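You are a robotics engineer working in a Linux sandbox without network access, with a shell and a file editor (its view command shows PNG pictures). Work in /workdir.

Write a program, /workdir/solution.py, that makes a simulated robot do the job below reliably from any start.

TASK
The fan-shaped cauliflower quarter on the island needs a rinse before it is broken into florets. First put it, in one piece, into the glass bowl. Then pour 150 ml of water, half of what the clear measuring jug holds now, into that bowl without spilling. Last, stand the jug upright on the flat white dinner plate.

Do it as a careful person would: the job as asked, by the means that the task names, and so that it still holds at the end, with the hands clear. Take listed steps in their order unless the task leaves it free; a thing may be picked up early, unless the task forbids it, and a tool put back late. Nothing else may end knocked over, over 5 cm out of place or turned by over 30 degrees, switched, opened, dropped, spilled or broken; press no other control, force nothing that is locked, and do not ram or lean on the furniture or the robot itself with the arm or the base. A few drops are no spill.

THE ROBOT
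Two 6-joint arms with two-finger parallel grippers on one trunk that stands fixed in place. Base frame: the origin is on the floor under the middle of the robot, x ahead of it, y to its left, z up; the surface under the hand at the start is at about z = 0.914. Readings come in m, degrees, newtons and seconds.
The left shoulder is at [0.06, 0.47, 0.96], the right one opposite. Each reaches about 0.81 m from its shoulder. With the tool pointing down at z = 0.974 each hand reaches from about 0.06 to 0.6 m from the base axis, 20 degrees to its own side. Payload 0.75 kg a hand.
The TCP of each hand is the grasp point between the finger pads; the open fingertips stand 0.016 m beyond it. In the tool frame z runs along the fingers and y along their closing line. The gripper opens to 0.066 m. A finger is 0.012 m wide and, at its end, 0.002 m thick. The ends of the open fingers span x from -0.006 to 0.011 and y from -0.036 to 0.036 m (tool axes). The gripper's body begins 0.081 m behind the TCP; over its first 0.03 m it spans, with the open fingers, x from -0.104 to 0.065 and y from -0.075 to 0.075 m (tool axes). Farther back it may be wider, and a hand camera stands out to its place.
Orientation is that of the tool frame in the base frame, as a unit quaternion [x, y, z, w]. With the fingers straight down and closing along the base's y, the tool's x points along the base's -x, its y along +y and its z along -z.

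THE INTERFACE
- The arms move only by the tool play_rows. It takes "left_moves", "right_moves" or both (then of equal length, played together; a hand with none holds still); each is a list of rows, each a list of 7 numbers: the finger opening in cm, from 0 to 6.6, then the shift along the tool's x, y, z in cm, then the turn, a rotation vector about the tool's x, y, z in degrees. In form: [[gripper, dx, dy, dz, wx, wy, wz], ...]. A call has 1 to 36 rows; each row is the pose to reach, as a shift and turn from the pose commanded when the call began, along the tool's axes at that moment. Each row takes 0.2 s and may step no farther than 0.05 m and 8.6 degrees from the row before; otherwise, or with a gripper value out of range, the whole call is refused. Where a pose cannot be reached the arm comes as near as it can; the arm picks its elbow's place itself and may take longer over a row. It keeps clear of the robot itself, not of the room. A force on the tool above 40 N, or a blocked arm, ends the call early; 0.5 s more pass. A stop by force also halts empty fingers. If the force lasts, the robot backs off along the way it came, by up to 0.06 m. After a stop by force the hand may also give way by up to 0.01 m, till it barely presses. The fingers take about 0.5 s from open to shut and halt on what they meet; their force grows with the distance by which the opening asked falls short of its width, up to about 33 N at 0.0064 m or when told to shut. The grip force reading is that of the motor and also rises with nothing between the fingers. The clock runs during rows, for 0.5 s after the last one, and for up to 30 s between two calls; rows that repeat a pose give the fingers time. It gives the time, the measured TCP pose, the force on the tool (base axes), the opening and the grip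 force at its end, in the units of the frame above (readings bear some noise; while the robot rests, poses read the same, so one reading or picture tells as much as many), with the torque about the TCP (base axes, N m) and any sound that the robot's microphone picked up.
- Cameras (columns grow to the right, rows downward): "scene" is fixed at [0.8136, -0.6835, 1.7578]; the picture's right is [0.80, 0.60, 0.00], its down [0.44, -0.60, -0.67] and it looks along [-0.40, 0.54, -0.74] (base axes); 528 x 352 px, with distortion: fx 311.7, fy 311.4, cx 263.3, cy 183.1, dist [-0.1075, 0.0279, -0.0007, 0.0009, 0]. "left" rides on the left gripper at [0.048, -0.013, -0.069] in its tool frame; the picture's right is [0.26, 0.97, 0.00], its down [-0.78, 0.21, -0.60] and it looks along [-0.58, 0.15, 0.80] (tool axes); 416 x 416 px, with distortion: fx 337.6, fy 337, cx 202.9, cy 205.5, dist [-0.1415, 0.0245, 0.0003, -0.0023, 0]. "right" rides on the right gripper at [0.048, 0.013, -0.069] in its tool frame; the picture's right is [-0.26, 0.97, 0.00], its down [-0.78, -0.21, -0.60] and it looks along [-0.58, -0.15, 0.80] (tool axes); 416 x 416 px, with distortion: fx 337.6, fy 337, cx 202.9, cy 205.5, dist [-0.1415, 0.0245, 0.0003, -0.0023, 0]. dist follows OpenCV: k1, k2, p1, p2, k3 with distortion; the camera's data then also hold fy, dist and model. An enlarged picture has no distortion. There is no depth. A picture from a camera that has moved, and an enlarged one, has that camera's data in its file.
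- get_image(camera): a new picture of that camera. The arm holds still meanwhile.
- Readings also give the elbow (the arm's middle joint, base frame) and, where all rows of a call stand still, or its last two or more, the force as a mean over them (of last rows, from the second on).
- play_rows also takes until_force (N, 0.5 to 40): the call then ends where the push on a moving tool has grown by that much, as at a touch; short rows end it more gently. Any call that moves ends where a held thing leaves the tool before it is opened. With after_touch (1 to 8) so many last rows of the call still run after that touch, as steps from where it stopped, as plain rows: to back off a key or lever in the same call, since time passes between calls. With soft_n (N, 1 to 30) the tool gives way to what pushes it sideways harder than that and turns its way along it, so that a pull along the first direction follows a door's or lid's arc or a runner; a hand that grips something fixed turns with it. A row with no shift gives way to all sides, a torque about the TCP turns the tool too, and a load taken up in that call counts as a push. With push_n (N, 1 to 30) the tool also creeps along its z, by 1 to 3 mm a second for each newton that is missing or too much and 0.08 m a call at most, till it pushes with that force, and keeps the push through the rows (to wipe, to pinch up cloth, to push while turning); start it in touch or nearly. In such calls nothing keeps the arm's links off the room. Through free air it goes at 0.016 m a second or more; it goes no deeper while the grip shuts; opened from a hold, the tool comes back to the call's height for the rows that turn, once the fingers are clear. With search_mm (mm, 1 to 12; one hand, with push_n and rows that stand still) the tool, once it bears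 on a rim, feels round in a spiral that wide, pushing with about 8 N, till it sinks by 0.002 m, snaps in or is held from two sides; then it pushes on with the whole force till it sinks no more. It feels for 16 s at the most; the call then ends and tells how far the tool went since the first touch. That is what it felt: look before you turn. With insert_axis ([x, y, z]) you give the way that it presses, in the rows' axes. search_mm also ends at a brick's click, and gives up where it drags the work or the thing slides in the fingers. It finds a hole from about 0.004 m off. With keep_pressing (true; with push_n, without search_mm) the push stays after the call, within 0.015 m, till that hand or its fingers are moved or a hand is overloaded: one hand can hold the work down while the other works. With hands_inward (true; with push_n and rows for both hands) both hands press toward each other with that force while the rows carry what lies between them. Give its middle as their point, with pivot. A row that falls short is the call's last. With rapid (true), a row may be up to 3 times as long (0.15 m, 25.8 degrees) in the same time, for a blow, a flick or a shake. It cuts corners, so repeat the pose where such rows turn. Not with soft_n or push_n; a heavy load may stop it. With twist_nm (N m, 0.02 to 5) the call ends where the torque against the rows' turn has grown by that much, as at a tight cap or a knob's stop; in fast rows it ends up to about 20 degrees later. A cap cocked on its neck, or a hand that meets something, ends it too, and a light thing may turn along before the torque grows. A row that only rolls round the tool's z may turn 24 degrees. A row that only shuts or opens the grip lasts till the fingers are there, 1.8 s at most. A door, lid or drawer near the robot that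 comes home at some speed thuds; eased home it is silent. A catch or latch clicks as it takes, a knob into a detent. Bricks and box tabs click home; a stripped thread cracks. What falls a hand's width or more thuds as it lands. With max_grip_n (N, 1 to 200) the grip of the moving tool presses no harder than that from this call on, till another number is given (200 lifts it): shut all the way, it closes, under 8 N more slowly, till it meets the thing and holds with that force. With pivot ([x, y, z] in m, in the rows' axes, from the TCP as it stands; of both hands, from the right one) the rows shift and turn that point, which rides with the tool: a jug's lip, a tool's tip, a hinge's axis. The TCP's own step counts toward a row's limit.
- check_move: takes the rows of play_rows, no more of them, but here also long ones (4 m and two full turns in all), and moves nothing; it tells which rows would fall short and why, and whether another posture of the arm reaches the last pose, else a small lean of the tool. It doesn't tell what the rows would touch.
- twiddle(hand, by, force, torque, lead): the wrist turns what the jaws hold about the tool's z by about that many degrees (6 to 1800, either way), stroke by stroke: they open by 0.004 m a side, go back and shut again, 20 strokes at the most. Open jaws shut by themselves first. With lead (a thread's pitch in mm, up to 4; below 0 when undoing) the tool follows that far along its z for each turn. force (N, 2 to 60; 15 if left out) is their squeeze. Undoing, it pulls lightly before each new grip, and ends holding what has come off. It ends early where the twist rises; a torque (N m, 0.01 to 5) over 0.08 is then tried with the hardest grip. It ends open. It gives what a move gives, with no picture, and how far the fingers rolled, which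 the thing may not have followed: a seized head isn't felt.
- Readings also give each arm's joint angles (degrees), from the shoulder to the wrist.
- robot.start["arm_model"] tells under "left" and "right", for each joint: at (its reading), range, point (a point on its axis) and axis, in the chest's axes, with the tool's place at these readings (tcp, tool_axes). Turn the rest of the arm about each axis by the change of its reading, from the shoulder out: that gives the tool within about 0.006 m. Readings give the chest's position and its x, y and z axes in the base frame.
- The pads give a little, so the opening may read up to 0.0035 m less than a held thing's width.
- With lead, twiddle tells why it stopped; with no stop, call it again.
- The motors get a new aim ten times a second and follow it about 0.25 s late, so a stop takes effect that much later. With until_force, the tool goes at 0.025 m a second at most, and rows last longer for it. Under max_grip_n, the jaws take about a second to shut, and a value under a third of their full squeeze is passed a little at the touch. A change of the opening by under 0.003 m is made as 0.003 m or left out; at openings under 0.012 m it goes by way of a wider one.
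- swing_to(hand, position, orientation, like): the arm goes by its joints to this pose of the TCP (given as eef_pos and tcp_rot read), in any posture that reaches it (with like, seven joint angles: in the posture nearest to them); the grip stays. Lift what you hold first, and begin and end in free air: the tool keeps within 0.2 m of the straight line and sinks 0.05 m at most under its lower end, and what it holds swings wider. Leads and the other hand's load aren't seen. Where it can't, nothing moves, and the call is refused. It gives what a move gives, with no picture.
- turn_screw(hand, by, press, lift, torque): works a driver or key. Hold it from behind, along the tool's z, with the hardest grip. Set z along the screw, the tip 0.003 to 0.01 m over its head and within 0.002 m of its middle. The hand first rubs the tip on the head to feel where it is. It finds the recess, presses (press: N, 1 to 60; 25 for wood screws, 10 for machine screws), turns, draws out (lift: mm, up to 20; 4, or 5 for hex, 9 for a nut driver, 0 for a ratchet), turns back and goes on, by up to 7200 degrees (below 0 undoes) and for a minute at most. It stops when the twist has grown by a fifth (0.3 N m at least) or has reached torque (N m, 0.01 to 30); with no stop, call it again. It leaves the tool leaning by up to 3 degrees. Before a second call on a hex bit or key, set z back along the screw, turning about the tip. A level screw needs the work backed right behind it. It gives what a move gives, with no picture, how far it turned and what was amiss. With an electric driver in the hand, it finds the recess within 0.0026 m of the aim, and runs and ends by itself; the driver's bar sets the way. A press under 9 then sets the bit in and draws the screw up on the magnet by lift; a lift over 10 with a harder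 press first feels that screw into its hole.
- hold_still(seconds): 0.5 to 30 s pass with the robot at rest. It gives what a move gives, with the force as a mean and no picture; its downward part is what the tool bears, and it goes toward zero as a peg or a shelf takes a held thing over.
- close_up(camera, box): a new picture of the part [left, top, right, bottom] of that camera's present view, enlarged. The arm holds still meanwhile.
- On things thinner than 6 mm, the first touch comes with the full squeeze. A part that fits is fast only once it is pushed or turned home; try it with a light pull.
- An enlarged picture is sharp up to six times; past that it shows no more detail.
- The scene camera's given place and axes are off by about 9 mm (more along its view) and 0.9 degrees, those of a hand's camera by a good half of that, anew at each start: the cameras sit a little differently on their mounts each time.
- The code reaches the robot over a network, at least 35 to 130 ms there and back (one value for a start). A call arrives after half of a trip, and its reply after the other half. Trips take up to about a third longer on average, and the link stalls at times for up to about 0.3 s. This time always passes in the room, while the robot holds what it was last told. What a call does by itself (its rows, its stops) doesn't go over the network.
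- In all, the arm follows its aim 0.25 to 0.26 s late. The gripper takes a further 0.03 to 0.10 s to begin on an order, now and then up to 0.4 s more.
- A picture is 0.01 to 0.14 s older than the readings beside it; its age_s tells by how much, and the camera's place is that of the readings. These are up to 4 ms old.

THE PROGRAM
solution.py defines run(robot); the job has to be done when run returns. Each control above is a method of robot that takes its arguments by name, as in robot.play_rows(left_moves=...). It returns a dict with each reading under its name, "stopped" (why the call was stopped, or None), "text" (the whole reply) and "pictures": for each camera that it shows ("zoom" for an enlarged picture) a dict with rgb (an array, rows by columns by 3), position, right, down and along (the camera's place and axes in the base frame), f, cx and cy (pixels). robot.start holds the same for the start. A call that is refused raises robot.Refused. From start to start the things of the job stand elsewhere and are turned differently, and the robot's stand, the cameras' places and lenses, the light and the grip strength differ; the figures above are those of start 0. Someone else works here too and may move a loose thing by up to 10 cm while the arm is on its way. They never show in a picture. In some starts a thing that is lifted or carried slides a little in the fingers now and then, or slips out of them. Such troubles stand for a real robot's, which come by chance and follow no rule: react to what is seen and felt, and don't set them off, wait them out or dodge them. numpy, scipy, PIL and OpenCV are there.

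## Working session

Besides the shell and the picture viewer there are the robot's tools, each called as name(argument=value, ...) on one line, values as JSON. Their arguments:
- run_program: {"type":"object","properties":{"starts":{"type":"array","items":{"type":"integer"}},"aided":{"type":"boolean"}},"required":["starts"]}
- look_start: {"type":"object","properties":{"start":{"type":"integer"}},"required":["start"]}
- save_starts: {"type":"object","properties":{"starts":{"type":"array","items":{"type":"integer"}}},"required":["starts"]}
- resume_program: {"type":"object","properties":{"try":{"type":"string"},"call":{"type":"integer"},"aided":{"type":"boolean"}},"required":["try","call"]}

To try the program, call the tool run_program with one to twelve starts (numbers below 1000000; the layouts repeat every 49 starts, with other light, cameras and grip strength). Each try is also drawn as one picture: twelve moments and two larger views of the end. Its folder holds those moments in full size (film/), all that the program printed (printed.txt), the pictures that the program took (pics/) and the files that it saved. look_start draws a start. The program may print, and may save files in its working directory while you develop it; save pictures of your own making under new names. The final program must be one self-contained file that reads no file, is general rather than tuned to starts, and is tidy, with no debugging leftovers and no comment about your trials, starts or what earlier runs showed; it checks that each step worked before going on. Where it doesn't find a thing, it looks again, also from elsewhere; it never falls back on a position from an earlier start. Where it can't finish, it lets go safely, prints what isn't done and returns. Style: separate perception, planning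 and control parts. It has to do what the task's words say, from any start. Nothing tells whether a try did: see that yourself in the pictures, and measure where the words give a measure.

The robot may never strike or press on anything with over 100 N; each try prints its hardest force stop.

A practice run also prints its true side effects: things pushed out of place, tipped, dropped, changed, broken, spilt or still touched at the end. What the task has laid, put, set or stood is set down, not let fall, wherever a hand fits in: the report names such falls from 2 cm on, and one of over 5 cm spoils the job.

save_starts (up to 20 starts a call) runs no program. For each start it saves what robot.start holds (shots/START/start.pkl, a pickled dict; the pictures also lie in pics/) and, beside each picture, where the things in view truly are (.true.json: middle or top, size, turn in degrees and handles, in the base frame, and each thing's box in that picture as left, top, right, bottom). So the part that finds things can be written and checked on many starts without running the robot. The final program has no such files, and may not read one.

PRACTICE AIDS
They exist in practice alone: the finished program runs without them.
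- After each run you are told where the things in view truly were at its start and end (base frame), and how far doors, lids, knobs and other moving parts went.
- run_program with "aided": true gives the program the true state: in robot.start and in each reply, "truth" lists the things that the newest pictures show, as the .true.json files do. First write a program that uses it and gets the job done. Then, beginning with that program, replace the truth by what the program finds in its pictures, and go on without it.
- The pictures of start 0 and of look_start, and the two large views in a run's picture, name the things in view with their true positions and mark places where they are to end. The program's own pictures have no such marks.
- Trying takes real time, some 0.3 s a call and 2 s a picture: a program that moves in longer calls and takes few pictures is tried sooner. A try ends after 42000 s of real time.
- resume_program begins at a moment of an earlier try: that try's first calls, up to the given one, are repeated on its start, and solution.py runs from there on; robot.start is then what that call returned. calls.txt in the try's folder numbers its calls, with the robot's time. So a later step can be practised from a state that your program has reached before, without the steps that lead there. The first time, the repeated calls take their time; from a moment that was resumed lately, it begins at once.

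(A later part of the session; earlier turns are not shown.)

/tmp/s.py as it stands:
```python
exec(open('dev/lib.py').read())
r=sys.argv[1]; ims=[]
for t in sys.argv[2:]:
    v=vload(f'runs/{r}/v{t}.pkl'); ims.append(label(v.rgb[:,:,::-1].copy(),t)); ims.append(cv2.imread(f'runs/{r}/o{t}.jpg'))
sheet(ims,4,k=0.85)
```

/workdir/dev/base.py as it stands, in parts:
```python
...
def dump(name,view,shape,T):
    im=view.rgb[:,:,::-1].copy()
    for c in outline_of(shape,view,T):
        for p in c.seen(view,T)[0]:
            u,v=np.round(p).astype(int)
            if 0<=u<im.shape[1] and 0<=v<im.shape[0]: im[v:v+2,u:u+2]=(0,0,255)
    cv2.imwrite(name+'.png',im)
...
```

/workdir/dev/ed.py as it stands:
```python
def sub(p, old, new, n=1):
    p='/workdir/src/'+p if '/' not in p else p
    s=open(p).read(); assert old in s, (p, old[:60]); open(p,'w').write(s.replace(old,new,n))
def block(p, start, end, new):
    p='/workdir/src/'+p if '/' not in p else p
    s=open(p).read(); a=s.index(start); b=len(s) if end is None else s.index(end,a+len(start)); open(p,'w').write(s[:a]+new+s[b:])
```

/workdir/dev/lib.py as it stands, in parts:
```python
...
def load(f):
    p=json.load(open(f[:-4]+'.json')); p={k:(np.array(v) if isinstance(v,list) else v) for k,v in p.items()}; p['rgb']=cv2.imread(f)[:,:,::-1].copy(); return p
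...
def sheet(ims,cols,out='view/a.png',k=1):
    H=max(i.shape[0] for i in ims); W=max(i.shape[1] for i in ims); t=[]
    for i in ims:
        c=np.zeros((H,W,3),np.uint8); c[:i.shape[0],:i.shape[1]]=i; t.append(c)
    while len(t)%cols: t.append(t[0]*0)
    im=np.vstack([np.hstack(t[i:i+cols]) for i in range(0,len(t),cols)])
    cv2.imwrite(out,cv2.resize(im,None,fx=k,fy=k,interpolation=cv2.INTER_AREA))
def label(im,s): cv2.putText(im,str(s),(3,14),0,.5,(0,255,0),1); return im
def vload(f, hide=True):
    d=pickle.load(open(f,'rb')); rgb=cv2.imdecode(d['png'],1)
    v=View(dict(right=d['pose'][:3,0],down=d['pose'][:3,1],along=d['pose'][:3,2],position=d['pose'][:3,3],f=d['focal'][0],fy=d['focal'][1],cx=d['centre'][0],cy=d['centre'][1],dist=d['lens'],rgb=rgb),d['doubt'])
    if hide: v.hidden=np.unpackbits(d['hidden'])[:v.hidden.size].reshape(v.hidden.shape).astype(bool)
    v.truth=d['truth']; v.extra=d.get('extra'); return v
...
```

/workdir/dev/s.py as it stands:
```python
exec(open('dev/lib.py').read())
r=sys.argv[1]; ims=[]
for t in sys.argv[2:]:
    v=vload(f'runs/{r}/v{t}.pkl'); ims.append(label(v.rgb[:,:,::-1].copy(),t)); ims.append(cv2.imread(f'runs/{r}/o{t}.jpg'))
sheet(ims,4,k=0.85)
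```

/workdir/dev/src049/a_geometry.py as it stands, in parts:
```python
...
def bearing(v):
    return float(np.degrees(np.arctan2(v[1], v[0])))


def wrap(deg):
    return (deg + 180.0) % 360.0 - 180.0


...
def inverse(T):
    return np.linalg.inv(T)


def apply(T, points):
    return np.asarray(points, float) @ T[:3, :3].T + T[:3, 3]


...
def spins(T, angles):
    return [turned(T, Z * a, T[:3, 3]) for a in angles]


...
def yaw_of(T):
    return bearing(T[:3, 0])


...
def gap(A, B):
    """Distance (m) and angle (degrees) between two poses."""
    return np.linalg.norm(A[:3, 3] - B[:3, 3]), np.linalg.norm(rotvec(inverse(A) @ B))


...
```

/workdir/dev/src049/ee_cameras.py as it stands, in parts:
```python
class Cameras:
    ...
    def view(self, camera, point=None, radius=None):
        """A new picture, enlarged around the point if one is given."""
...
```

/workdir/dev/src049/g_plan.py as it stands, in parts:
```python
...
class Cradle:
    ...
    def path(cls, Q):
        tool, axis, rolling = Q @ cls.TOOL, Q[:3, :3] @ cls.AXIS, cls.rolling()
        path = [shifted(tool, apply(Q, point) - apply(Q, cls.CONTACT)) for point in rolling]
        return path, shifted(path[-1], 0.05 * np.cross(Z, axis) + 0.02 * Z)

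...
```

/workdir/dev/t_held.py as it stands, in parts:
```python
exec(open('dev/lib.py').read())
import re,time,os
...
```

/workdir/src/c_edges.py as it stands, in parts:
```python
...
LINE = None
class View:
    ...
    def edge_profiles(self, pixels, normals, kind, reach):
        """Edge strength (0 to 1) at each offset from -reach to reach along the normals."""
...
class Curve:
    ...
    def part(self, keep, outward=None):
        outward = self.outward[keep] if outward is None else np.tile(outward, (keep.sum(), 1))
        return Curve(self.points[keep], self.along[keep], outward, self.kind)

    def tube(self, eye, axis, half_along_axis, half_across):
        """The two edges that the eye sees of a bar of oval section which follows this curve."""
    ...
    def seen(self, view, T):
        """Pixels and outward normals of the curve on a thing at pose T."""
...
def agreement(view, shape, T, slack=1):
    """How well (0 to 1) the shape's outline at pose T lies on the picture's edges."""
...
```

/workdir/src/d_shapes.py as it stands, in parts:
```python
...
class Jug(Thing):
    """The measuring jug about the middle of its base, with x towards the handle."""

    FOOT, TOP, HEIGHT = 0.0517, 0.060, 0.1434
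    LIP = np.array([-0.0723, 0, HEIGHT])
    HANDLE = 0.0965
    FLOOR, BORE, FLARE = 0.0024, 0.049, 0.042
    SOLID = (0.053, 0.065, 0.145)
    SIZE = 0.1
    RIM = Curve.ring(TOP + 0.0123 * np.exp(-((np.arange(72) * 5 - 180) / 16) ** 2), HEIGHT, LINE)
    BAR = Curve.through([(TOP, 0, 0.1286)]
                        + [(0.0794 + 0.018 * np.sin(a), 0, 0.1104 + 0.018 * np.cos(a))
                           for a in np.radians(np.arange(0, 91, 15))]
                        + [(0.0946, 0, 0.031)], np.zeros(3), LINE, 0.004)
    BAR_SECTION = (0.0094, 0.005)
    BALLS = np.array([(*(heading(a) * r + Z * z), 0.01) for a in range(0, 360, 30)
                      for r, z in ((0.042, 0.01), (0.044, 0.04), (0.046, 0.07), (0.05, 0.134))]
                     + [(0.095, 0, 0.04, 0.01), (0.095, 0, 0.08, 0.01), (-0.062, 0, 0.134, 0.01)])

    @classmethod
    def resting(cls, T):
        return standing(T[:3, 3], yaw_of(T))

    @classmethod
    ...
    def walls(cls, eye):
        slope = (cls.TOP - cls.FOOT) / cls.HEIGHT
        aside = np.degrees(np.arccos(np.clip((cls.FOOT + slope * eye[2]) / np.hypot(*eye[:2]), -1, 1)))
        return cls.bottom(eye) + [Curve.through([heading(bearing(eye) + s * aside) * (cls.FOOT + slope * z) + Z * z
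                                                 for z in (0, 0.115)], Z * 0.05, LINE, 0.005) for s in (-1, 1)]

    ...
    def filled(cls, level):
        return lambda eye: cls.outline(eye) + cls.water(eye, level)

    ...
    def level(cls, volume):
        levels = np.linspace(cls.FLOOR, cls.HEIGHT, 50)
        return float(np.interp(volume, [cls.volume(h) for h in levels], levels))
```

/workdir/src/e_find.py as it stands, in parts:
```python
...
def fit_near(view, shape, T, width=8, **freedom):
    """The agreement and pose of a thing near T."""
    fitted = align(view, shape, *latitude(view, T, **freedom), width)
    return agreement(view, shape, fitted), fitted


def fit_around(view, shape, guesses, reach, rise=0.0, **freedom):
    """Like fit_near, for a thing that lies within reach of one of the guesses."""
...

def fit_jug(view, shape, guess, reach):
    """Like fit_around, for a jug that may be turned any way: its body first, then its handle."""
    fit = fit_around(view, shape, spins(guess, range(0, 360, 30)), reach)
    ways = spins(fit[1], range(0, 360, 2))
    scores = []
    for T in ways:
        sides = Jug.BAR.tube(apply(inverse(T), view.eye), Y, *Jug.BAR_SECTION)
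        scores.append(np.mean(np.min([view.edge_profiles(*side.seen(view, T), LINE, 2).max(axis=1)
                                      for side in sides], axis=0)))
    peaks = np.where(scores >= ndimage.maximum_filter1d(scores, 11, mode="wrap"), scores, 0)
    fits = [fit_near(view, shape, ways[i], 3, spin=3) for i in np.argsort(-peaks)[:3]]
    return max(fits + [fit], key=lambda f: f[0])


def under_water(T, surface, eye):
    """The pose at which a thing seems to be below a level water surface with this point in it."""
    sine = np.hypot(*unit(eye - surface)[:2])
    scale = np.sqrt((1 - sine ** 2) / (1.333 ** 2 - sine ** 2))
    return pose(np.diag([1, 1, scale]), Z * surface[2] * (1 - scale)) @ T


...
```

```bash
cd /workdir && sed -n 95,252p src/c_edges.py
```

```text
            energy = np.maximum(-ndimage.gaussian_filter1d(strip @ kind, 0.8, axis=1, order=1), 0)
            half = 0.04
        crest = energy / (ndimage.maximum_filter1d(energy, 5, axis=1) + 1e-9)
        strength = energy ** 2 / (energy ** 2 + half ** 2) * crest ** 4
        return (strength * self.shows(line))[:, 4:-4]

    def edge_maps(self, kind, slack):
        """For each of 12 directions of the normal, how clearly such an edge passes within slack pixels."""
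        if kind not in self.edges:
            image = self.log if kind is LINE else self.log @ np.float32(kind)[:, None]
            du, dv, duu, duv, dvv = (ndimage.gaussian_filter(image, (0.7, 0.7, 0), order=order) for order in
                                     ((0, 1, 0), (1, 0, 0), (0, 2, 0), (1, 1, 0), (2, 0, 0)))
            maps = []
            for c, s, _ in heading(np.arange(12) * 30.0).astype(np.float32):
                stroke = np.zeros((7, 7), np.float32)
                for k in np.linspace(-3, 3, 13):
                    stroke[round(3 + k * c), round(3 - k * s)] += 1 / 13
                slope = cv2.filter2D(c * du + s * dv, -1, stroke)
                if kind is LINE:
                    bend = cv2.filter2D(c * c * duu + 2 * c * s * duv + s * s * dvv, -1, stroke)
                    power = np.mean(slope ** 2 + bend ** 2, axis=2) / 0.025 ** 2
                else:
                    power = np.minimum(slope, 0) ** 2 / 0.04 ** 2
                maps.append(power / (power + 1) * ~self.hidden)
            self.edges[kind] = maps
        disc = cv2.getStructuringElement(cv2.MORPH_ELLIPSE, (2 * slack + 1,) * 2)
        maps = np.array([cv2.dilate(m, disc) for m in self.edges[kind]])
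        return maps - 0.35 * (np.roll(maps, 3, axis=0) + np.roll(maps, -3, axis=0))


class Curve:
    """Points on an edge, each with the edge's direction and a direction that leads outwards."""

    def __init__(self, points, along, outward, kind):
        self.points, self.along, self.outward, self.kind = points, along, outward, kind

    @classmethod
    def through(cls, corners, inside, kind, spacing=0.003):
        """The polyline through the corners; inside is a point on its inner side."""
        corners = np.asarray(corners, float)
        points, along = [], []
        for a, b in zip(corners, corners[1:]):
            count = max(1, round(np.linalg.norm(b - a) / spacing))
            points += [a + (b - a) * (i + 0.5) / count for i in range(count)]
            along += [unit(b - a)] * count
        return cls(np.array(points), np.array(along), unit(np.array(points) - inside), kind)

    @classmethod
    def ring(cls, radius, height, kind, count=72):
        outward = heading(np.arange(count) * 360 / count)
        points = outward * np.reshape(radius, (-1, 1)) + Z * height
        return cls(points, unit(np.roll(points, -1, 0) - np.roll(points, 1, 0)), outward, kind)

    def part(self, keep, outward=None):
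        outward = self.outward[keep] if outward is None else np.tile(outward, (keep.sum(), 1))
        return Curve(self.points[keep], self.along[keep], outward, self.kind)

    def tube(self, eye, axis, half_along_axis, half_across):
        """The two edges that the eye sees of a bar of oval section which follows this curve."""
        sideways = unit(np.cross(self.along, eye - self.points))
        across = np.cross(self.along, axis)
        edge = ((sideways @ axis)[:, None] * axis * half_along_axis ** 2
                + np.sum(sideways * across, axis=1, keepdims=True) * across * half_across ** 2)
        edge /= np.sqrt(np.sum(edge * sideways, axis=1, keepdims=True))
        return [Curve(self.points + s * edge, self.along, s * sideways, self.kind) for s in (-1, 1)]

    def seen(self, view, T):
        """Pixels and outward normals of the curve on a thing at pose T."""
        pixels, ahead, out = view.project(apply(T, [self.points, self.points + 1e-4 * self.along,
                                                    self.points + 1e-4 * self.outward]))
        normals = unit(ahead - pixels)[:, ::-1] * (1, -1)
        flip = np.sum(normals * (out - pixels), axis=1) < 0
        return pixels, np.where(flip[:, None], -normals, normals)


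def outline_of(shape, view, T):
    return shape(apply(inverse(T), view.eye))


def agreement(view, shape, T, slack=1):
    """How well (0 to 1) the shape's outline at pose T lies on the picture's edges."""
    total = count = 0
    for curve in outline_of(shape, view, T):
        pixels, normals = curve.seen(view, T)
        total += view.edge_profiles(pixels, normals, curve.kind, slack).max(axis=1).sum()
        count += np.where(view.shows(pixels), 1.0, 0.3).sum()
    return total / max(count, 1)


def settle(view, parts, spread, widest):
    """The unknowns x that pull outlines onto the picture's edges, sought ever more narrowly from widest pixels down.

    Each part is a shape and a function that gives its pose for x, which is expected at 0 with the given spread.
    """
    spread = np.asarray(spread, float)
    x = np.zeros(len(spread))
    for width in (w for w in (12, 10, 8, 6, 4, 3, 2, 1.5, 1, 1) if w <= widest):
        offsets = np.arange(-int(3 * width), int(3 * width) + 1)
        slopes, profiles = [], []
        for shape, placed in parts:
            T = placed(x * spread)
            nudged = [placed((x + 0.01 * e) * spread) for e in np.eye(len(x))]
            for curve in outline_of(shape, view, T):
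                pixels, normals = curve.seen(view, T)
                moved = view.project(np.array([apply(N, curve.points) for N in nudged])) - pixels
                slopes.append(np.sum(moved * normals, axis=2).T / 0.01)
                profiles.append(view.edge_profiles(pixels, normals, curve.kind, offsets[-1]))
        slope, profile = np.vstack(slopes), np.vstack(profiles)
        step = np.zeros(len(x))
        for _ in range(5):
            pull = profile * np.exp(-0.5 * ((offsets - (slope @ step)[:, None]) / width) ** 2)
            mass = pull.sum(axis=1) + 1e-9
            weight = 0.3 * mass / (mass + 0.3) / width ** 2
            target = pull @ offsets / mass
            step = np.linalg.solve(slope.T @ (slope * weight[:, None]) + np.eye(len(x)),
                                   slope.T @ (weight * target) - x)
        x = x + step
    return x * spread


def align(view, shape, placed, spread, widest):
    """The pose placed(x) at which one shape's outline settles on the picture's edges."""
    return placed(settle(view, [(shape, placed)], spread, widest))


def scan(view, shape, guesses, reach, step, keep):
    """Slide each guessed pose over a level grid; the best places, well apart, come first."""
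    middle = apply(guesses[0], np.vstack([c.points for c in outline_of(shape, view, guesses[0])]).mean(axis=0))
    slack = max(1, round(0.6 * step * view.scale(middle)))
    xs, ys = (np.arange(-r, r + step / 2, step) for r in np.broadcast_to(reach, 2))
    grid = np.stack(np.broadcast_arrays(xs[:, None], ys, 0.0), -1).reshape(-1, 3)
    grid = grid[view.frames(view.project(middle + grid), -0.3 * view.size[1])]
    tiles = np.round(grid / 0.2) @ (1000, 1, 0)
    scores, maps = np.zeros((len(guesses), len(grid))), {}
    for (i, guess), tile in itertools.product(enumerate(guesses), np.unique(tiles)):
        shifts = grid[tiles == tile]
        T = shifted(guess, shifts.mean(axis=0))
        total = count = 0
        for curve in outline_of(shape, view, T):
            if curve.kind not in maps:
                maps[curve.kind] = view.edge_maps(curve.kind, slack)
            normals = curve.seen(view, T)[1][::2]
            direction = np.round(np.arctan2(normals[:, 1], normals[:, 0]) * 6 / np.pi).astype(int) % 12
            pixels = view.project(apply(guess, curve.points[::2]) + shifts[:, None])
            u, v = np.moveaxis(np.clip(pixels + 0.5, 0, view.size - 1).astype(int), -1, 0)
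            shown = view.shows(pixels)
            total = total + np.sum(maps[curve.kind][direction, v, u] * shown, axis=1)
            count = count + np.sum(np.where(shown, 1.0, 0.4), axis=1)
        scores[i, tiles == tile] = total / count
    found = []
    while len(found) < keep and scores.size and scores.max() > 0:
        i, j = np.unravel_index(scores.argmax(), scores.shape)
        found.append((scores[i, j], shifted(guesses[i], grid[j])))
        alike = np.array([gap(guesses[i], g)[1] < 25 for g in guesses])
        scores[np.ix_(alike, np.linalg.norm(grid - grid[j], axis=1) < 4 * step)] = 0
    return found
```

```bash
cd /workdir && python3 dev/s.py 049_start78 008s 071s 076l 096s 101r 120s
```

```text
(no output)
```

View /workdir/view/a.png

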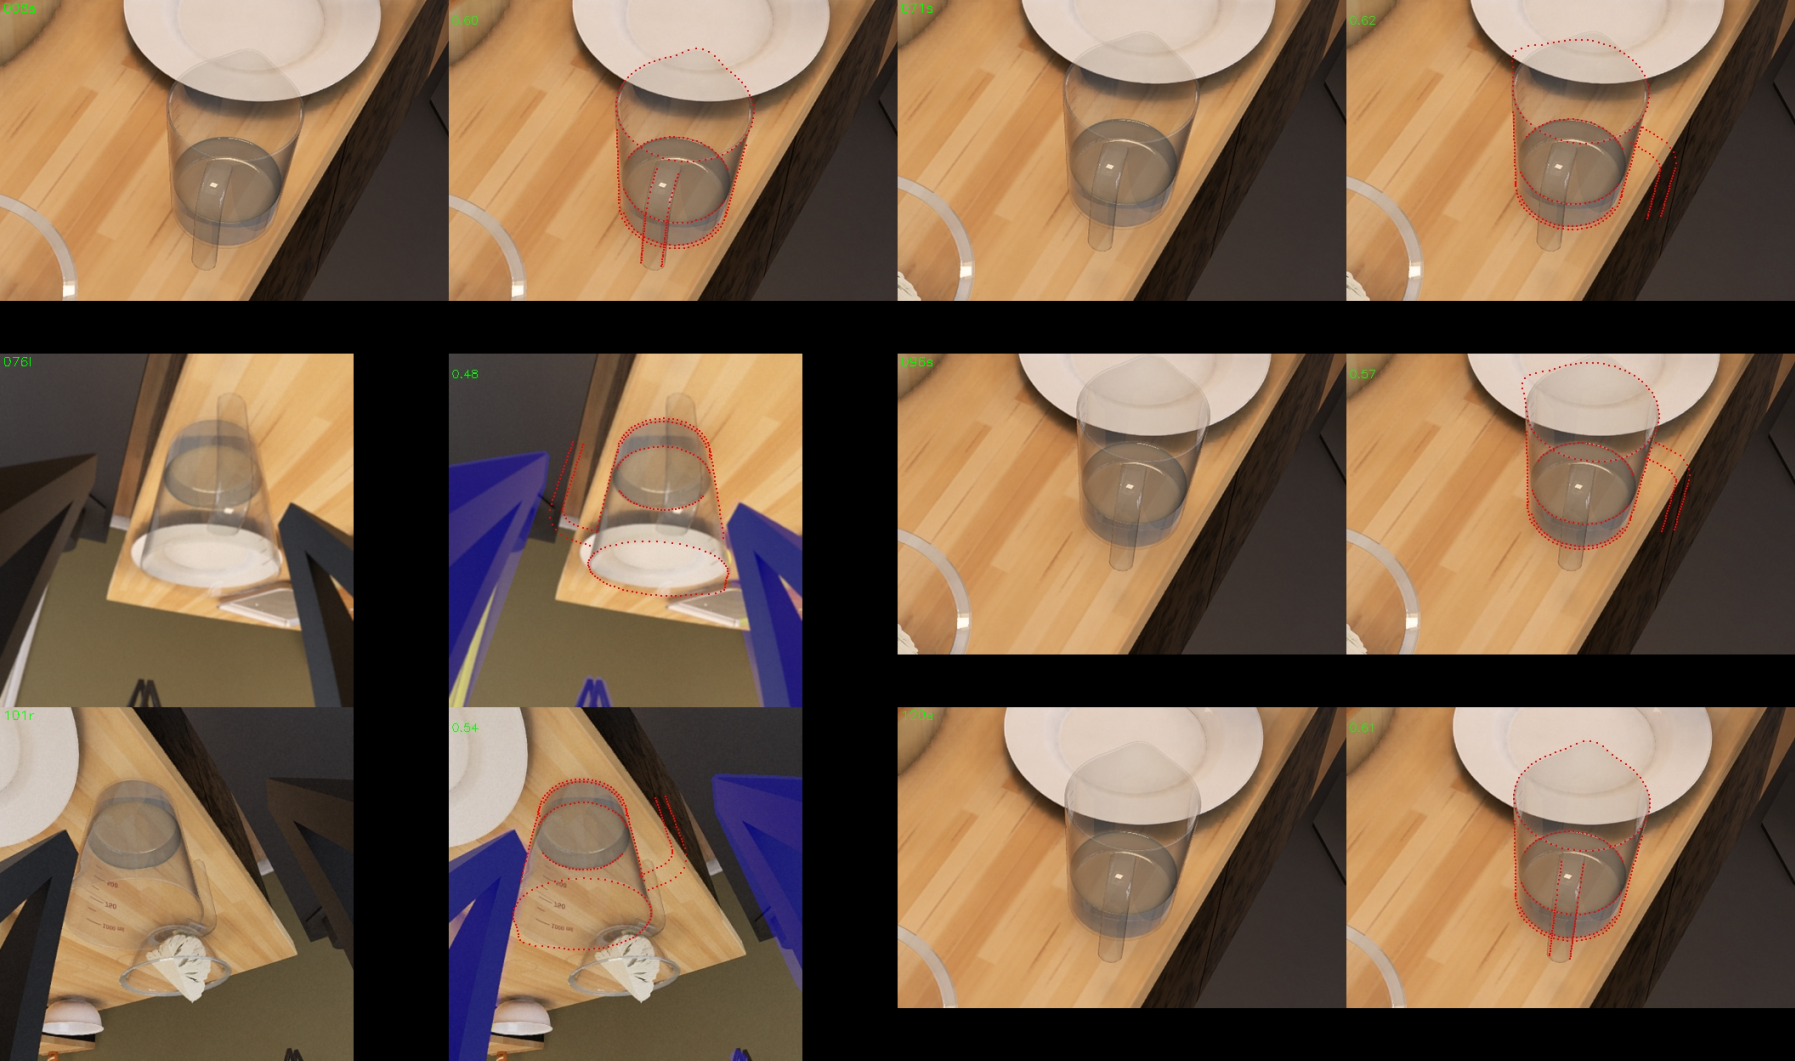

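```bash
cd /workdir && sed -n 1,97p src/c_edges.py; ls runs | sed 's/_start.*//' | uniq -c | tail -22 | tr '\n' ' '
```

```text
# ----------------------------------------------------------------------------
# Perception: pictures, and outlines fitted to their edges
# ----------------------------------------------------------------------------

# What an edge looks like: the mix of log colour channels that falls when it is
# crossed outwards, or None for any step or thin line.
PALE = (-0.7, 0.0, 1.0)
DARK = (-1.0, 0.0, 0.0)
LINE = None


class View:
    """A picture with its camera; doubt is how far the camera's height (m) and tilt (degrees) may be off."""

    def __init__(self, picture, doubt=(0.009, 1.0)):
        self.doubt = doubt
        axes = np.column_stack([picture[k] for k in ("right", "down", "along")])
        self.pose = pose(Rotation.from_matrix(axes).as_matrix(), picture["position"])
        self.focal = np.array([picture["f"], picture.get("fy", picture["f"])], float)
        self.centre = np.array([picture["cx"], picture["cy"]], float)
        self.lens = np.array(picture.get("dist", np.zeros(5)), float)
        self.rgb = np.asarray(picture["rgb"])
        self.size = np.array(self.rgb.shape[1::-1])
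        self.log = cv2.GaussianBlur(np.log(self.rgb.astype(np.float32) + 15), (0, 0), 0.6)
        self.hidden = np.zeros(self.rgb.shape[:2], bool)
        self.edges = {}

    @property
    def eye(self):
        return self.pose[:3, 3]

    def halved(self):
        """The same view at half the resolution, in which soft edges are sharper."""
        half = copy.copy(self)
        half.rgb = cv2.resize(self.rgb, None, fx=0.5, fy=0.5, interpolation=cv2.INTER_AREA)
        half.focal, half.centre, half.size = self.focal / 2, self.centre / 2 - 0.25, self.size // 2
        half.log, half.hidden, half.edges = np.log(half.rgb.astype(np.float32) + 15), self.hidden[::2, ::2], {}
        return half

    def project(self, points):
        local = apply(inverse(self.pose), points)
        depth = np.maximum(local[..., 2], 1e-3)
        x, y = local[..., 0] / depth, local[..., 1] / depth
        k1, k2, p1, p2 = self.lens[:4]
        r2 = np.minimum(x * x + y * y, 2.0)
        scale = 1 + k1 * r2 + k2 * r2 * r2
        u = x * scale + 2 * p1 * x * y + p2 * (r2 + 2 * x * x)
        v = y * scale + p1 * (r2 + 2 * y * y) + 2 * p2 * x * y
        return np.stack([u, v], -1) * self.focal + self.centre

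    def hide_arm(self, balls):
        """Disregard what is dark in and around the balls that cover an arm."""
        discs = np.zeros(self.hidden.shape, np.uint8)
        for ball in balls[apply(inverse(self.pose), balls[:, :3])[:, 2] > 0.05]:
            u, v = np.clip(self.project(ball[:3]), -5000, 5000).astype(int).tolist()
            cv2.circle(discs, (u, v), int(self.scale(ball[:3]) * (ball[3] + 0.02)), 1, -1)
        dark = ndimage.binary_opening((discs > 0) & (self.log.max(axis=2) < np.log(110)), iterations=2)
        self.hidden |= ndimage.binary_dilation(dark, iterations=4)

    def hide_solid(self, corners):
        """Disregard the part of the picture that a convex solid covers."""
        cover = np.zeros(self.hidden.shape, np.uint8)
        cv2.fillConvexPoly(cover, cv2.convexHull(self.project(corners).astype(np.int32)), 1)
        self.hidden |= ndimage.binary_dilation(cover, iterations=5)

    def scale(self, point):
        """Pixels to the metre at a point."""
        return self.focal[0] / max((point - self.eye) @ self.pose[:3, 2], 0.02)

    def frames(self, pixels, margin=2):
        return np.all((pixels > margin) & (pixels < self.size - 1 - margin), axis=-1)

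    def shows(self, pixels):
        u, v = np.moveaxis(np.clip(pixels, 0, self.size - 1).astype(int), -1, 0)
        return self.frames(pixels) & ~self.hidden[v, u]

    def sample(self, pixels, image=None):
        image = self.log if image is None else image
        grid = pixels.reshape(len(pixels), -1, 2).astype(np.float32)
        values = cv2.remap(image, grid, None, cv2.INTER_LINEAR, borderMode=cv2.BORDER_REPLICATE)
        return values.reshape(pixels.shape[:-1] + image.shape[2:])

    def edge_profiles(self, pixels, normals, kind, reach):
        """Edge strength (0 to 1) at each offset from -reach to reach along the normals."""
        across = np.arange(-reach - 4, reach + 5)
        line = pixels[:, None] + across[None, :, None] * normals[:, None]
        sideways = normals[:, None, ::-1] * (1, -1)
        strip = np.mean([self.sample(line + s * sideways) for s in (-3, -1.5, 0, 1.5, 3)], axis=0)
        if kind is LINE:
            slope = ndimage.gaussian_filter1d(strip, 0.8, axis=1, order=1)
            bend = ndimage.correlate1d(strip, [-0.3, -0.15, 0.9, -0.15, -0.3], axis=1)
            energy = np.sqrt(np.mean(slope ** 2 + bend ** 2, axis=2))
            half = 0.025
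        else:
            energy = np.maximum(-ndimage.gaussian_filter1d(strip @ kind, 0.8, axis=1, order=1), 0)
            half = 0.04
        crest = energy / (ndimage.maximum_filter1d(energy, 5, axis=1) + 1e-9)
      1 029       1 030       4 031       3 032       4 033       6 034       8 035      12 036       1 037       1 038       1 039       1 040       1 041       1 042       1 043       1 044       5 045       5 046       6 047      12 048      12 049       4 050 
```

```bash
cd /workdir && cat > dev/t_yaw.py <<'EOF'
exec(open('dev/lib.py').read())
import os
cases=[]
for f in sorted(glob.glob('runs/0[34][6789]_*/f*.pkl')):
    d=pickle.load(open(f,'rb'))
    if d[0]!='fit_jug' or d[2][0]<0.45: continue
    run=f.split('/')[1]; tag=os.path.basename(f)[1:5]
    if run[:3] not in('036','047','048','049'): continue
    cases.append((run,tag,d[1],d[2]))
print(len(cases))
def curves(view,T):
    eye=apply(inverse(T),view.eye)
    return Jug.BAR.tube(eye,Y,*Jug.BAR_SECTION)
SP=Jug.RIM.part(np.abs(np.arange(72)*5-180)<=20)
def parts(view,T):
    P=[view.edge_profiles(*c.seen(view,T),LINE,8) for c in curves(view,T)]
    on=np.array([p[:,6:11].max(1) for p in P]); out=np.array([p[:,12:].max(1) for p in P])
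    s=view.edge_profiles(*SP.seen(view,T),LINE,8)
    return [on.min(0).mean(),on.mean(),out.mean(),out.min(0).mean(),s[:,6:11].max(1).mean(),s[:,12:].max(1).mean()]
R=[]
for run,tag,g,(sc,T) in cases:
    v=vload(f'runs/{run}/v{tag}.pkl'); y=yaw_of(T)
    if v.truth:
        t=[t for t in v.truth if 'jug' in t['name']]
        if t: y=t[0]['yaw']
    if run=='049_start78' and int(tag[:3])<119: y=104
    ways=spins(T,range(0,360,2))
    R.append((run,tag,y,yaw_of(T),np.array([parts(v,W) for W in ways])))
pickle.dump(R,open('dev/yaw.pkl','wb'))
EOF
time python3 dev/t_yaw.py
cat > dev/t_yaw2.py <<'EOF'
exec(open('dev/lib.py').read())
R=pickle.load(open('dev/yaw.pkl','rb'))
for w in [(1,0,0,0,0,0),(1,0,-.5,0,0,0),(1,0,0,-1,0,0),(1,0,-1,0,0,0),(0,1,-1,0,0,0),(1,0,-.7,0,.3,-.3),(1,0,0,-1,.3,-.3),(1,0,0,-1,.5,-.5),(.5,.5,-.5,-.5,.3,-.3),(.5,.5,-.5,-.5,.5,-.5)]:
    m=[]
    for run,tag,y,y0,P in R:
        s=P@w; d=np.abs(wrap(y0+np.arange(0,360,2)-y)); m.append(s[d<9].max()-s[d>20].max())
    m=np.array(m); o=np.argsort(m)
    print(w,'neg',(m<0).sum(),'<.05',(m<.05).sum(),'med %.2f'%np.median(m),[(R[i][0][:3]+R[i][0][9:],R[i][1],round(m[i],2)) for i in o[:5]])
EOF
python3 dev/t_yaw2.py | sed 's/np.float64//g'
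```

```text
344
(1, 0, 0, 0, 0, 0) neg 41 <.05 47 med 0.36 [('03663', '250s', (-0.41)), ('04866', '071s', (-0.41)), ('04866', '008s', (-0.36)), ('04876', '528s', (-0.36)), ('03663', '281s', (-0.32))]
(1, 0, -0.5, 0, 0, 0) neg 42 <.05 60 med 0.34 [('04866', '071s', (-0.38)), ('04866', '008s', (-0.38)), ('03663', '250s', (-0.3)), ('03663', '281s', (-0.26)), ('04870', '149s', (-0.19))]
(1, 0, 0, -1, 0, 0) neg 36 <.05 56 med 0.35 [('03663', '250s', (-0.27)), ('04866', '008s', (-0.25)), ('04866', '071s', (-0.22)), ('03663', '281s', (-0.21)), ('04870', '149s', (-0.17))]
(1, 0, -1, 0, 0, 0) neg 77 <.05 105 med 0.26 [('04866', '008s', (-0.27)), ('04865', '087s', (-0.26)), ('04876', '155s', (-0.25)), ('04866', '071s', (-0.24)), ('04870', '149s', (-0.19))]
(0, 1, -1, 0, 0, 0) neg 70 <.05 93 med 0.28 [('03663', '250s', (-0.26)), ('04985', '067s', (-0.25)), ('04985', '008s', (-0.25)), ('03663', '281s', (-0.24)), ('04876', '661s', (-0.19))]
(1, 0, -0.7, 0, 0.3, -0.3) neg 37 <.05 59 med 0.42 [('03663', '250s', (-0.28)), ('03663', '281s', (-0.22)), ('03663', '289l', (-0.18)), ('04984', '008s', (-0.16)), ('03663', '291l', (-0.16))]
(1, 0, 0, -1, 0.3, -0.3) neg 21 <.05 45 med 0.45 [('03663', '250s', (-0.31)), ('03663', '281s', (-0.21)), ('03663', '289l', (-0.2)), ('03663', '291l', (-0.17)), ('04750', '012s', (-0.16))]
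(1, 0, 0, -1, 0.5, -0.5) neg 41 <.05 45 med 0.50 [('03663', '250s', (-0.33)), ('03663', '289l', (-0.32)), ('03663', '291l', (-0.29)), ('04978', '453l', (-0.23)), ('03663', '281s', (-0.22))]
(0.5, 0.5, -0.5, -0.5, 0.3, -0.3) neg 33 <.05 46 med 0.43 [('03663', '250s', (-0.3)), ('03663', '281s', (-0.23)), ('03663', '289l', (-0.16)), ('04750', '012s', (-0.14)), ('03663', '291l', (-0.13))]
(0.5, 0.5, -0.5, -0.5, 0.5, -0.5) neg 42 <.05 49 med 0.46 [('03663', '250s', (-0.32)), ('03663', '289l', (-0.28)), ('03663', '291l', (-0.25)), ('03663', '281s', (-0.23)), ('04876', '680s', (-0.19))]
real	1m6.149s
user	1m4.085s
sys	0m0.385s
```

```bash
cd /workdir && cat > dev/t_yaw3.py <<'EOF'
exec(open('dev/lib.py').read())
import os
R=pickle.load(open('dev/yaw.pkl','rb'))
bad={('036_start63',),('048_start76',)}
SP=Jug.RIM.part(np.abs(np.arange(72)*5-180)<=20)
def parts(view,T):
    eye=apply(inverse(T),view.eye)
    P=[view.edge_profiles(*c.seen(view,T),LINE,8) for c in Jug.BAR.tube(eye,Y,*Jug.BAR_SECTION)]
    on=np.array([p[:,6:11].max(1) for p in P]); out=np.array([p[:,12:].max(1) for p in P])
    s=view.edge_profiles(*SP.seen(view,T),LINE,8)
    return [on.min(0).mean(),on.mean(),out.mean(),out.min(0).mean(),s[:,6:11].max(1).mean(),s[:,12:].max(1).mean()]
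out={}
for off in (60,200):
  R2=[]
  for run,tag,y,y0,P in R:
    n=int(tag[:3])
    if (run=='036_start63' and n>=250) or (run=='048_start76' and n>=300) or (run=='049_start78' and n>160): continue
    T=[pickle.load(open(f,'rb')) for f in sorted(glob.glob(f'runs/{run}/f{tag}_*.pkl'))]; T=[d for d in T if d[0]=='fit_jug'][0][2][1]
    v=vload(f'runs/{run}/v{tag}.pkl'); v.log=cv2.GaussianBlur(np.log(v.rgb.astype(np.float32)+off),(0,0),.6)*np.float32((130+off)/145)
    R2.append((run,tag,y,y0,np.array([parts(v,W) for W in spins(T,range(0,360,2))]),P))
  out[off]=R2
pickle.dump(out,open('dev/yaw3.pkl','wb'))
for off,k in((15,5),(60,4),(200,4)):
  R2=out[max(off,60)]
  for w in [(1,0,0,0,0,0),(1,0,0,0,.3,0),(1,0,0,-.5,.3,-.15),(1,0,0,-1,.3,-.3)]:
    m=[]
    for r in R2:
        s=r[k]@w; d=np.abs(wrap(r[3]+np.arange(0,360,2)-r[2])); m.append(s[d<9].max()-s[d>20].max())
    m=np.array(m); o=np.argsort(m)
    print(off,w,len(m),'neg',(m<0).sum(),'<.05',(m<.05).sum(),'med %.2f'%np.median(m),' '.join(f"{R2[i][0][:3]+R2[i][0][9:]}:{R2[i][1]}:{m[i]:.2f}" for i in o[:6]))
EOF
python3 dev/t_yaw3.py
```

```text
15 (1, 0, 0, 0, 0, 0) 313 neg 32 <.05 38 med 0.38 04866:071s:-0.41 04866:008s:-0.36 04978:008s:-0.27 04870:149s:-0.22 04978:120s:-0.13 04876:155s:-0.11
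15 (1, 0, 0, 0, 0.3, 0) 313 neg 10 <.05 15 med 0.50 04978:008s:-0.22 04866:071s:-0.22 04866:008s:-0.16 04861:385s:-0.12 04861:383s:-0.10 04978:071s:-0.09
15 (1, 0, 0, -0.5, 0.3, -0.15) 313 neg 10 <.05 17 med 0.50 04978:008s:-0.08 04870:149s:-0.08 04866:008s:-0.07 04866:071s:-0.07 04750:012s:-0.06 04861:385s:-0.05
15 (1, 0, 0, -1, 0.3, -0.3) 313 neg 9 <.05 18 med 0.49 04750:012s:-0.16 04870:149s:-0.11 03650:074s:-0.07 04750:008s:-0.07 03650:008s:-0.07 04875:095s:-0.06
60 (1, 0, 0, 0, 0, 0) 313 neg 21 <.05 29 med 0.39 04866:071s:-0.34 04866:008s:-0.30 04978:008s:-0.21 04978:120s:-0.11 04876:155s:-0.10 03657:093s:-0.09
60 (1, 0, 0, 0, 0.3, 0) 313 neg 6 <.05 13 med 0.51 04866:071s:-0.14 04978:008s:-0.14 04861:385s:-0.11 04866:008s:-0.10 04861:383s:-0.09 04978:120s:-0.06
60 (1, 0, 0, -0.5, 0.3, -0.15) 313 neg 7 <.05 14 med 0.52 04750:012s:-0.06 04861:385s:-0.03 04861:383s:-0.03 04866:071s:-0.03 04875:095s:-0.02 04978:008s:-0.02
60 (1, 0, 0, -1, 0.3, -0.3) 313 neg 8 <.05 12 med 0.50 04750:012s:-0.16 04750:008s:-0.07 03650:008s:-0.07 03650:074s:-0.07 04875:095s:-0.04 03659:285s:-0.04
200 (1, 0, 0, 0, 0, 0) 313 neg 20 <.05 23 med 0.39 04866:071s:-0.28 04866:008s:-0.26 04978:008s:-0.12 04876:155s:-0.10 03657:093s:-0.09 04978:120s:-0.08
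200 (1, 0, 0, 0, 0.3, 0) 313 neg 6 <.05 13 med 0.51 04861:385s:-0.09 04866:071s:-0.09 04861:383s:-0.08 04866:008s:-0.05 04978:008s:-0.03 04978:120s:-0.03
200 (1, 0, 0, -0.5, 0.3, -0.15) 313 neg 3 <.05 13 med 0.52 04750:012s:-0.06 04861:385s:-0.02 04861:383s:-0.02 04750:008s:0.00 03650:008s:0.00 04875:095s:0.00
200 (1, 0, 0, -1, 0.3, -0.3) 313 neg 8 <.05 12 med 0.51 04750:012s:-0.15 04750:008s:-0.08 03650:008s:-0.07 03650:074s:-0.07 03659:285s:-0.05 04984:068s:-0.04
```

```bash
cd /workdir && python3 - <<'EOF'
exec(open('dev/ed.py').read())
block('e_find.py','def fit_jug(','def under_water(','''def prominence(view, T):
    """How clearly the handle and the spout of a jug at T stand out from the clutter beside them."""
    def of(curves):
        profiles = np.array([view.edge_profiles(*curve.seen(view, T), LINE, 8) for curve in curves])
        on, beside = (part.max(axis=2).min(axis=0).mean() for part in (profiles[..., 6:11], profiles[..., 12:]))
        return on - 0.5 * beside

    return of(Jug.handle(apply(inverse(T), view.eye))) + 0.3 * of([Jug.SPOUT])


def fit_jug(view, shape, guess, reach):
    """Like fit_around, for a jug that may be turned any way; in doubt, the guessed way is favoured."""
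    fit = fit_around(view, shape, spins(guess, range(0, 360, 30)), reach)
    ways = spins(fit[1], range(0, 360, 2))
    scores = np.array([prominence(view, T) for T in ways])
    peaks = np.where(scores >= ndimage.maximum_filter1d(scores, 11, mode="wrap"), scores, -np.inf)
    fits = [fit_near(view, shape, ways[i], 3, spin=3) for i in np.argsort(-peaks)[:4]]
    return max(fits + [fit], key=lambda f: f[0] + 0.2 * prominence(view, f[1]) + 0.03 * (gap(f[1], guess)[1] < 10))


''')
sub('d_shapes.py','''HEIGHT, LINE)
    BAR =''','''HEIGHT, LINE)
    SPOUT = RIM.part(RIM.outward[:, 0] < -0.93)
    BAR =''')
sub('d_shapes.py','''    BAR_SECTION = (0.0094, 0.005)
''','')
sub('d_shapes.py','''    @classmethod
    def outline(cls, eye):
        return [cls.RIM] + cls.walls(eye) + cls.BAR.tube(eye, Y, *cls.BAR_SECTION)
''','''    @classmethod
    def handle(cls, eye):
        return cls.BAR.tube(eye, Y, 0.0094, 0.005)

    @classmethod
    def outline(cls, eye):
        return [cls.RIM] + cls.walls(eye) + cls.handle(eye)
''')
EOF
cat > dev/t_yaw4.py <<'EOF'
exec(open('dev/lib.py').read())
import multiprocessing as mp
R=pickle.load(open('dev/yaw3.pkl','rb'))[60]
def one(r):
    run,tag,y=r[:3]
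    d=[pickle.load(open(f,'rb')) for f in sorted(glob.glob(f'runs/{run}/f{tag}_*.pkl'))]; d=[x for x in d if x[0]=='fit_jug'][0]
    view=vload(f'runs/{run}/v{tag}.pkl'); guess=d[1]
    shape=max((Jug.filled(Jug.level(v)) for v in (300,225,150)),key=lambda s:agreement(view,s,d[2][1]))
    fit = fit_around(view, shape, spins(guess, range(0, 360, 30)), .035)
    ways = spins(fit[1], range(0, 360, 2))
    scores = np.array([prominence(view, T) for T in ways])
    peaks = np.where(scores >= ndimage.maximum_filter1d(scores, 11, mode="wrap"), scores, -np.inf)
    fits = [fit_near(view, shape, ways[i], 3, spin=3) for i in np.argsort(-peaks)[:4]]+[fit]
    return run,tag,[(f[0],prominence(view,f[1]),abs(wrap(yaw_of(f[1])-y))) for f in fits]
hard=[r for r in R if (lambda s,d:s[d<9].max()-s[d>20].max())(r[5]@(1,0,0,-.5,.3,-.15),np.abs(wrap(r[3]+np.arange(0,360,2)-r[2])))<.3]
print(len(hard))
with mp.Pool(2) as p: O=p.map(one,hard)
pickle.dump(O,open('dev/yaw4.pkl','wb'))
for k in (0,.1,.2,.3,.5):
    m=np.array([max([a+k*b for a,b,e in F if e<12]+[-1])-max([a+k*b for a,b,e in F if e>=12]+[0]) for _,_,F in O]); o=np.argsort(m)
    print(k,(m<0).sum(),' '.join(f"{O[i][0][:3]+O[i][0][9:]}:{O[i][1]}:{m[i]:.3f}" for i in o[:9]))
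EOF
time python3 dev/t_yaw4.py
```

```text
81
0 2 04978:071s:-1.619 04984:187s:-0.021 04978:008s:0.000 03652:008s:0.000 04984:008s:0.002 04979:124s:0.005 03652:070s:0.005 04983:008s:0.006 04867:008s:0.006
0.1 5 04978:071s:-1.668 04979:124s:-0.034 04984:187s:-0.022 04978:008s:-0.006 04983:008s:-0.002 04861:385s:0.005 04861:383s:0.007 03652:008s:0.010 04755:012s:0.011
0.2 5 04978:071s:-1.720 04979:124s:-0.074 04984:187s:-0.023 04978:008s:-0.013 04983:008s:-0.011 04870:149s:0.000 04861:385s:0.005 04866:008s:0.006 04861:383s:0.008
0.3 7 04978:071s:-1.773 04979:124s:-0.113 04984:187s:-0.024 04978:008s:-0.019 04983:008s:-0.019 04870:149s:-0.012 04866:008s:-0.003 04861:385s:0.005 04861:383s:0.009
0.5 7 04978:071s:-1.878 04979:124s:-0.191 04870:149s:-0.036 04983:008s:-0.035 04978:008s:-0.032 04984:187s:-0.026 04866:008s:-0.021 04861:385s:0.007 04866:071s:0.011
real	0m39.593s
user	1m11.624s
sys	0m0.834s
```

```bash
cd /workdir && cat > dev/t_yaw5.py <<'EOF'
exec(open('dev/lib.py').read())
O=pickle.load(open('dev/yaw4.pkl','rb'))
ims=[]
for k in '049_start78:071s 049_start78:008s 049_start79:124s 049_start84:187s 049_start83:008s 048_start70:149s 048_start66:008s 036_start52:008s'.split():
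    run,tag=k.split(':'); print(k,[np.round(f,2).tolist() for r,t,F in O if (r,t)==(run,tag) for f in F])
    ims.append(label(vload(f'runs/{run}/v{tag}.pkl').rgb[:,:,::-1].copy(),k))
sheet(ims,4,k=.85)
EOF
python3 dev/t_yaw5.py
```

```text
049_start78:071s [[0.62, 0.46, 65.88], [0.58, 0.38, 101.31], [0.6, 0.36, 50.66], [0.59, 0.32, 79.8], [0.62, 0.52, 65.17]]
049_start78:008s [[0.6, 0.36, 1.21], [0.6, 0.43, 65.75], [0.58, 0.39, 99.65], [0.59, 0.38, 78.41], [0.6, 0.18, 12.98]]
049_start79:124s [[0.69, 0.96, 13.56], [0.69, 0.57, 0.08], [0.6, 0.28, 90.53], [0.65, 0.22, 31.81], [0.69, 0.57, 0.05]]
049_start84:187s [[0.63, 0.45, 47.72], [0.61, 0.44, 0.56], [0.6, 0.38, 11.09], [0.47, 0.21, 52.01], [0.58, 0.46, 0.48]]
049_start83:008s [[0.66, 0.45, 15.31], [0.67, 0.37, 0.0], [0.6, 0.34, 41.5], [0.59, 0.28, 53.15], [0.67, 0.37, 0.0]]
048_start70:149s [[0.63, 0.39, 84.4], [0.65, 0.51, 53.76], [0.63, 0.38, 66.57], [0.67, 0.37, 0.02], [0.67, 0.39, 0.03]]
048_start66:008s [[0.67, 0.47, 176.49], [0.7, 0.37, 0.03], [0.64, 0.25, 127.08], [0.6, 0.19, 111.49], [0.7, 0.38, 0.0]]
036_start52:008s [[0.57, 0.51, 0.59], [0.57, 0.41, 14.59], [0.55, 0.27, 117.35], [0.55, 0.26, 64.3], [0.57, 0.41, 0.7]]
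```

View /workdir/view/a.png

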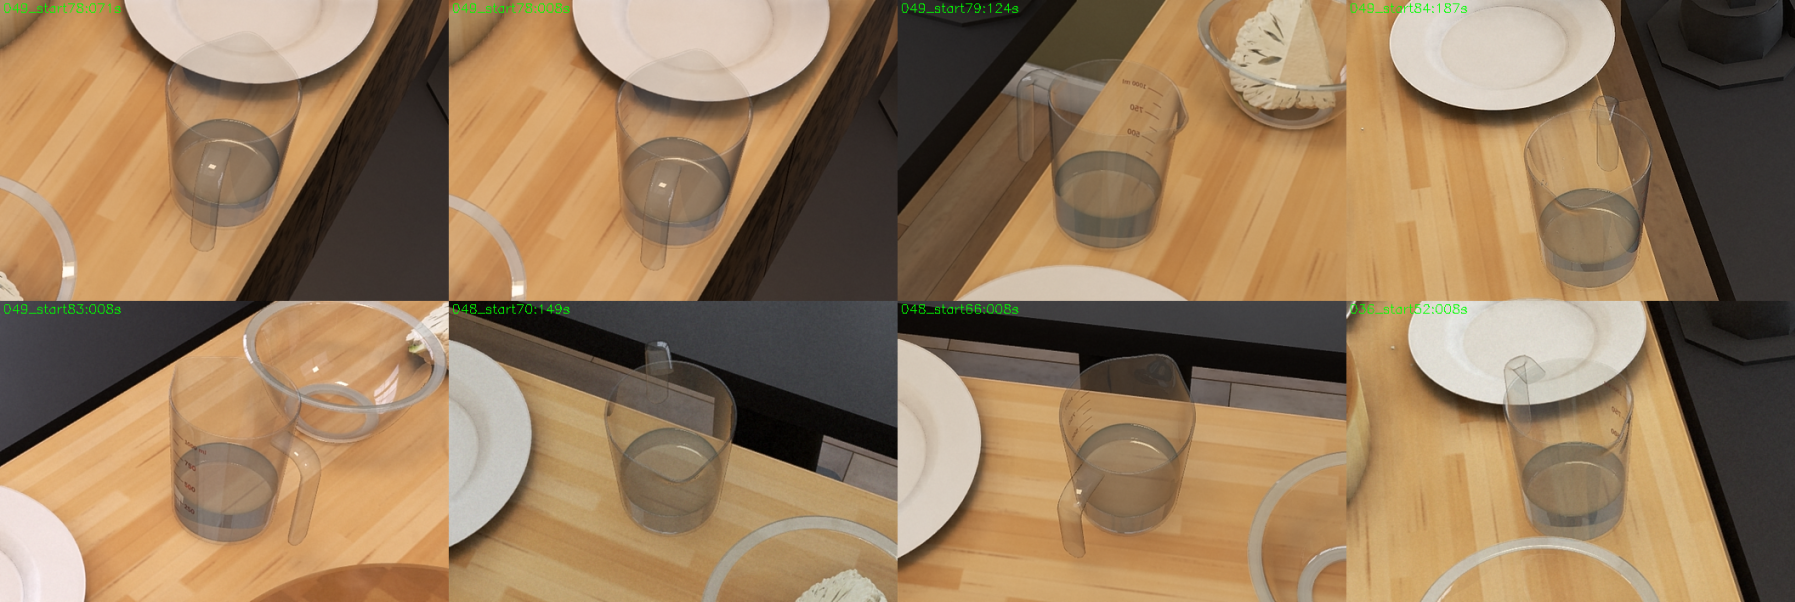

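```bash
cd /workdir && cat > dev/t_yaw6.py <<'EOF'
exec(open('dev/lib.py').read())
R=pickle.load(open('dev/yaw3.pkl','rb'))[60]
S={'front':[],'back':[],'side':[]}
for r in R:
    run,tag,y=r[:3]
    if tag[3]!='s' or (run=='049_start78' and tag not in('008s','120s')): continue
    d=[pickle.load(open(f,'rb')) for f in sorted(glob.glob(f'runs/{run}/f{tag}_*.pkl'))]; T=[x for x in d if x[0]=='fit_jug'][0][2][1]
    view=vload(f'runs/{run}/v{tag}.pkl'); eye=apply(inverse(T),view.eye); b=abs(bearing(eye))
    k='front' if b<35 else 'back' if b>145 else 'side'
    if len(S[k])>40: continue
    row=[]
    for hw in (.0085,.0094,.010,.0106,.0112):
      for ha in (.0045,.005,.0056):
        best=0
        for U in spins(T,np.arange(-4,4.1,.5)):
            P=np.array([view.edge_profiles(*c.seen(view,U),LINE,1) for c in Jug.BAR.tube(apply(inverse(U),view.eye),Y,hw,ha)])
            best=max(best,P.max(2).mean())
        row.append(best)
    S[k].append(row)
for k,v in S.items(): print(k,len(v)); print(np.mean(v,0).reshape(5,3).T)
EOF
time python3 dev/t_yaw6.py
```

```text
front 40
[[0.552 0.564 0.666 0.794 0.841]
 [0.55  0.566 0.689 0.8   0.844]
 [0.549 0.581 0.705 0.811 0.845]]
back 41
[[0.583 0.596 0.699 0.805 0.833]
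 [0.582 0.598 0.708 0.806 0.831]
 [0.579 0.599 0.722 0.81  0.833]]
side 41
[[0.679 0.694 0.772 0.816 0.848]
 [0.687 0.738 0.8   0.832 0.862]
 [0.694 0.756 0.802 0.826 0.847]]
real	0m21.064s
user	0m20.862s
sys	0m0.269s
```

```bash
cd /workdir && sed -i 's/(.0085,.0094,.010,.0106,.0112)/(.0106,.011,.0114,.0118,.0124)/; s/for ha in (.0045,.005,.0056)/for ha in (.0046,.005,.0054)/; s/LINE,1) for/LINE,0) for/; s/np.arange(-4,4.1,.5)/np.arange(-4,4.1,.25)/' dev/t_yaw6.py && python3 dev/t_yaw6.py
```

```text
front 40
[[0.505 0.6   0.61  0.529 0.487]
 [0.513 0.619 0.605 0.521 0.479]
 [0.529 0.63  0.594 0.532 0.459]]
back 41
[[0.555 0.626 0.613 0.535 0.45 ]
 [0.555 0.628 0.613 0.532 0.447]
 [0.557 0.631 0.613 0.529 0.444]]
side 41
[[0.555 0.613 0.639 0.628 0.616]
 [0.574 0.622 0.635 0.608 0.593]
 [0.59  0.621 0.621 0.597 0.567]]
```

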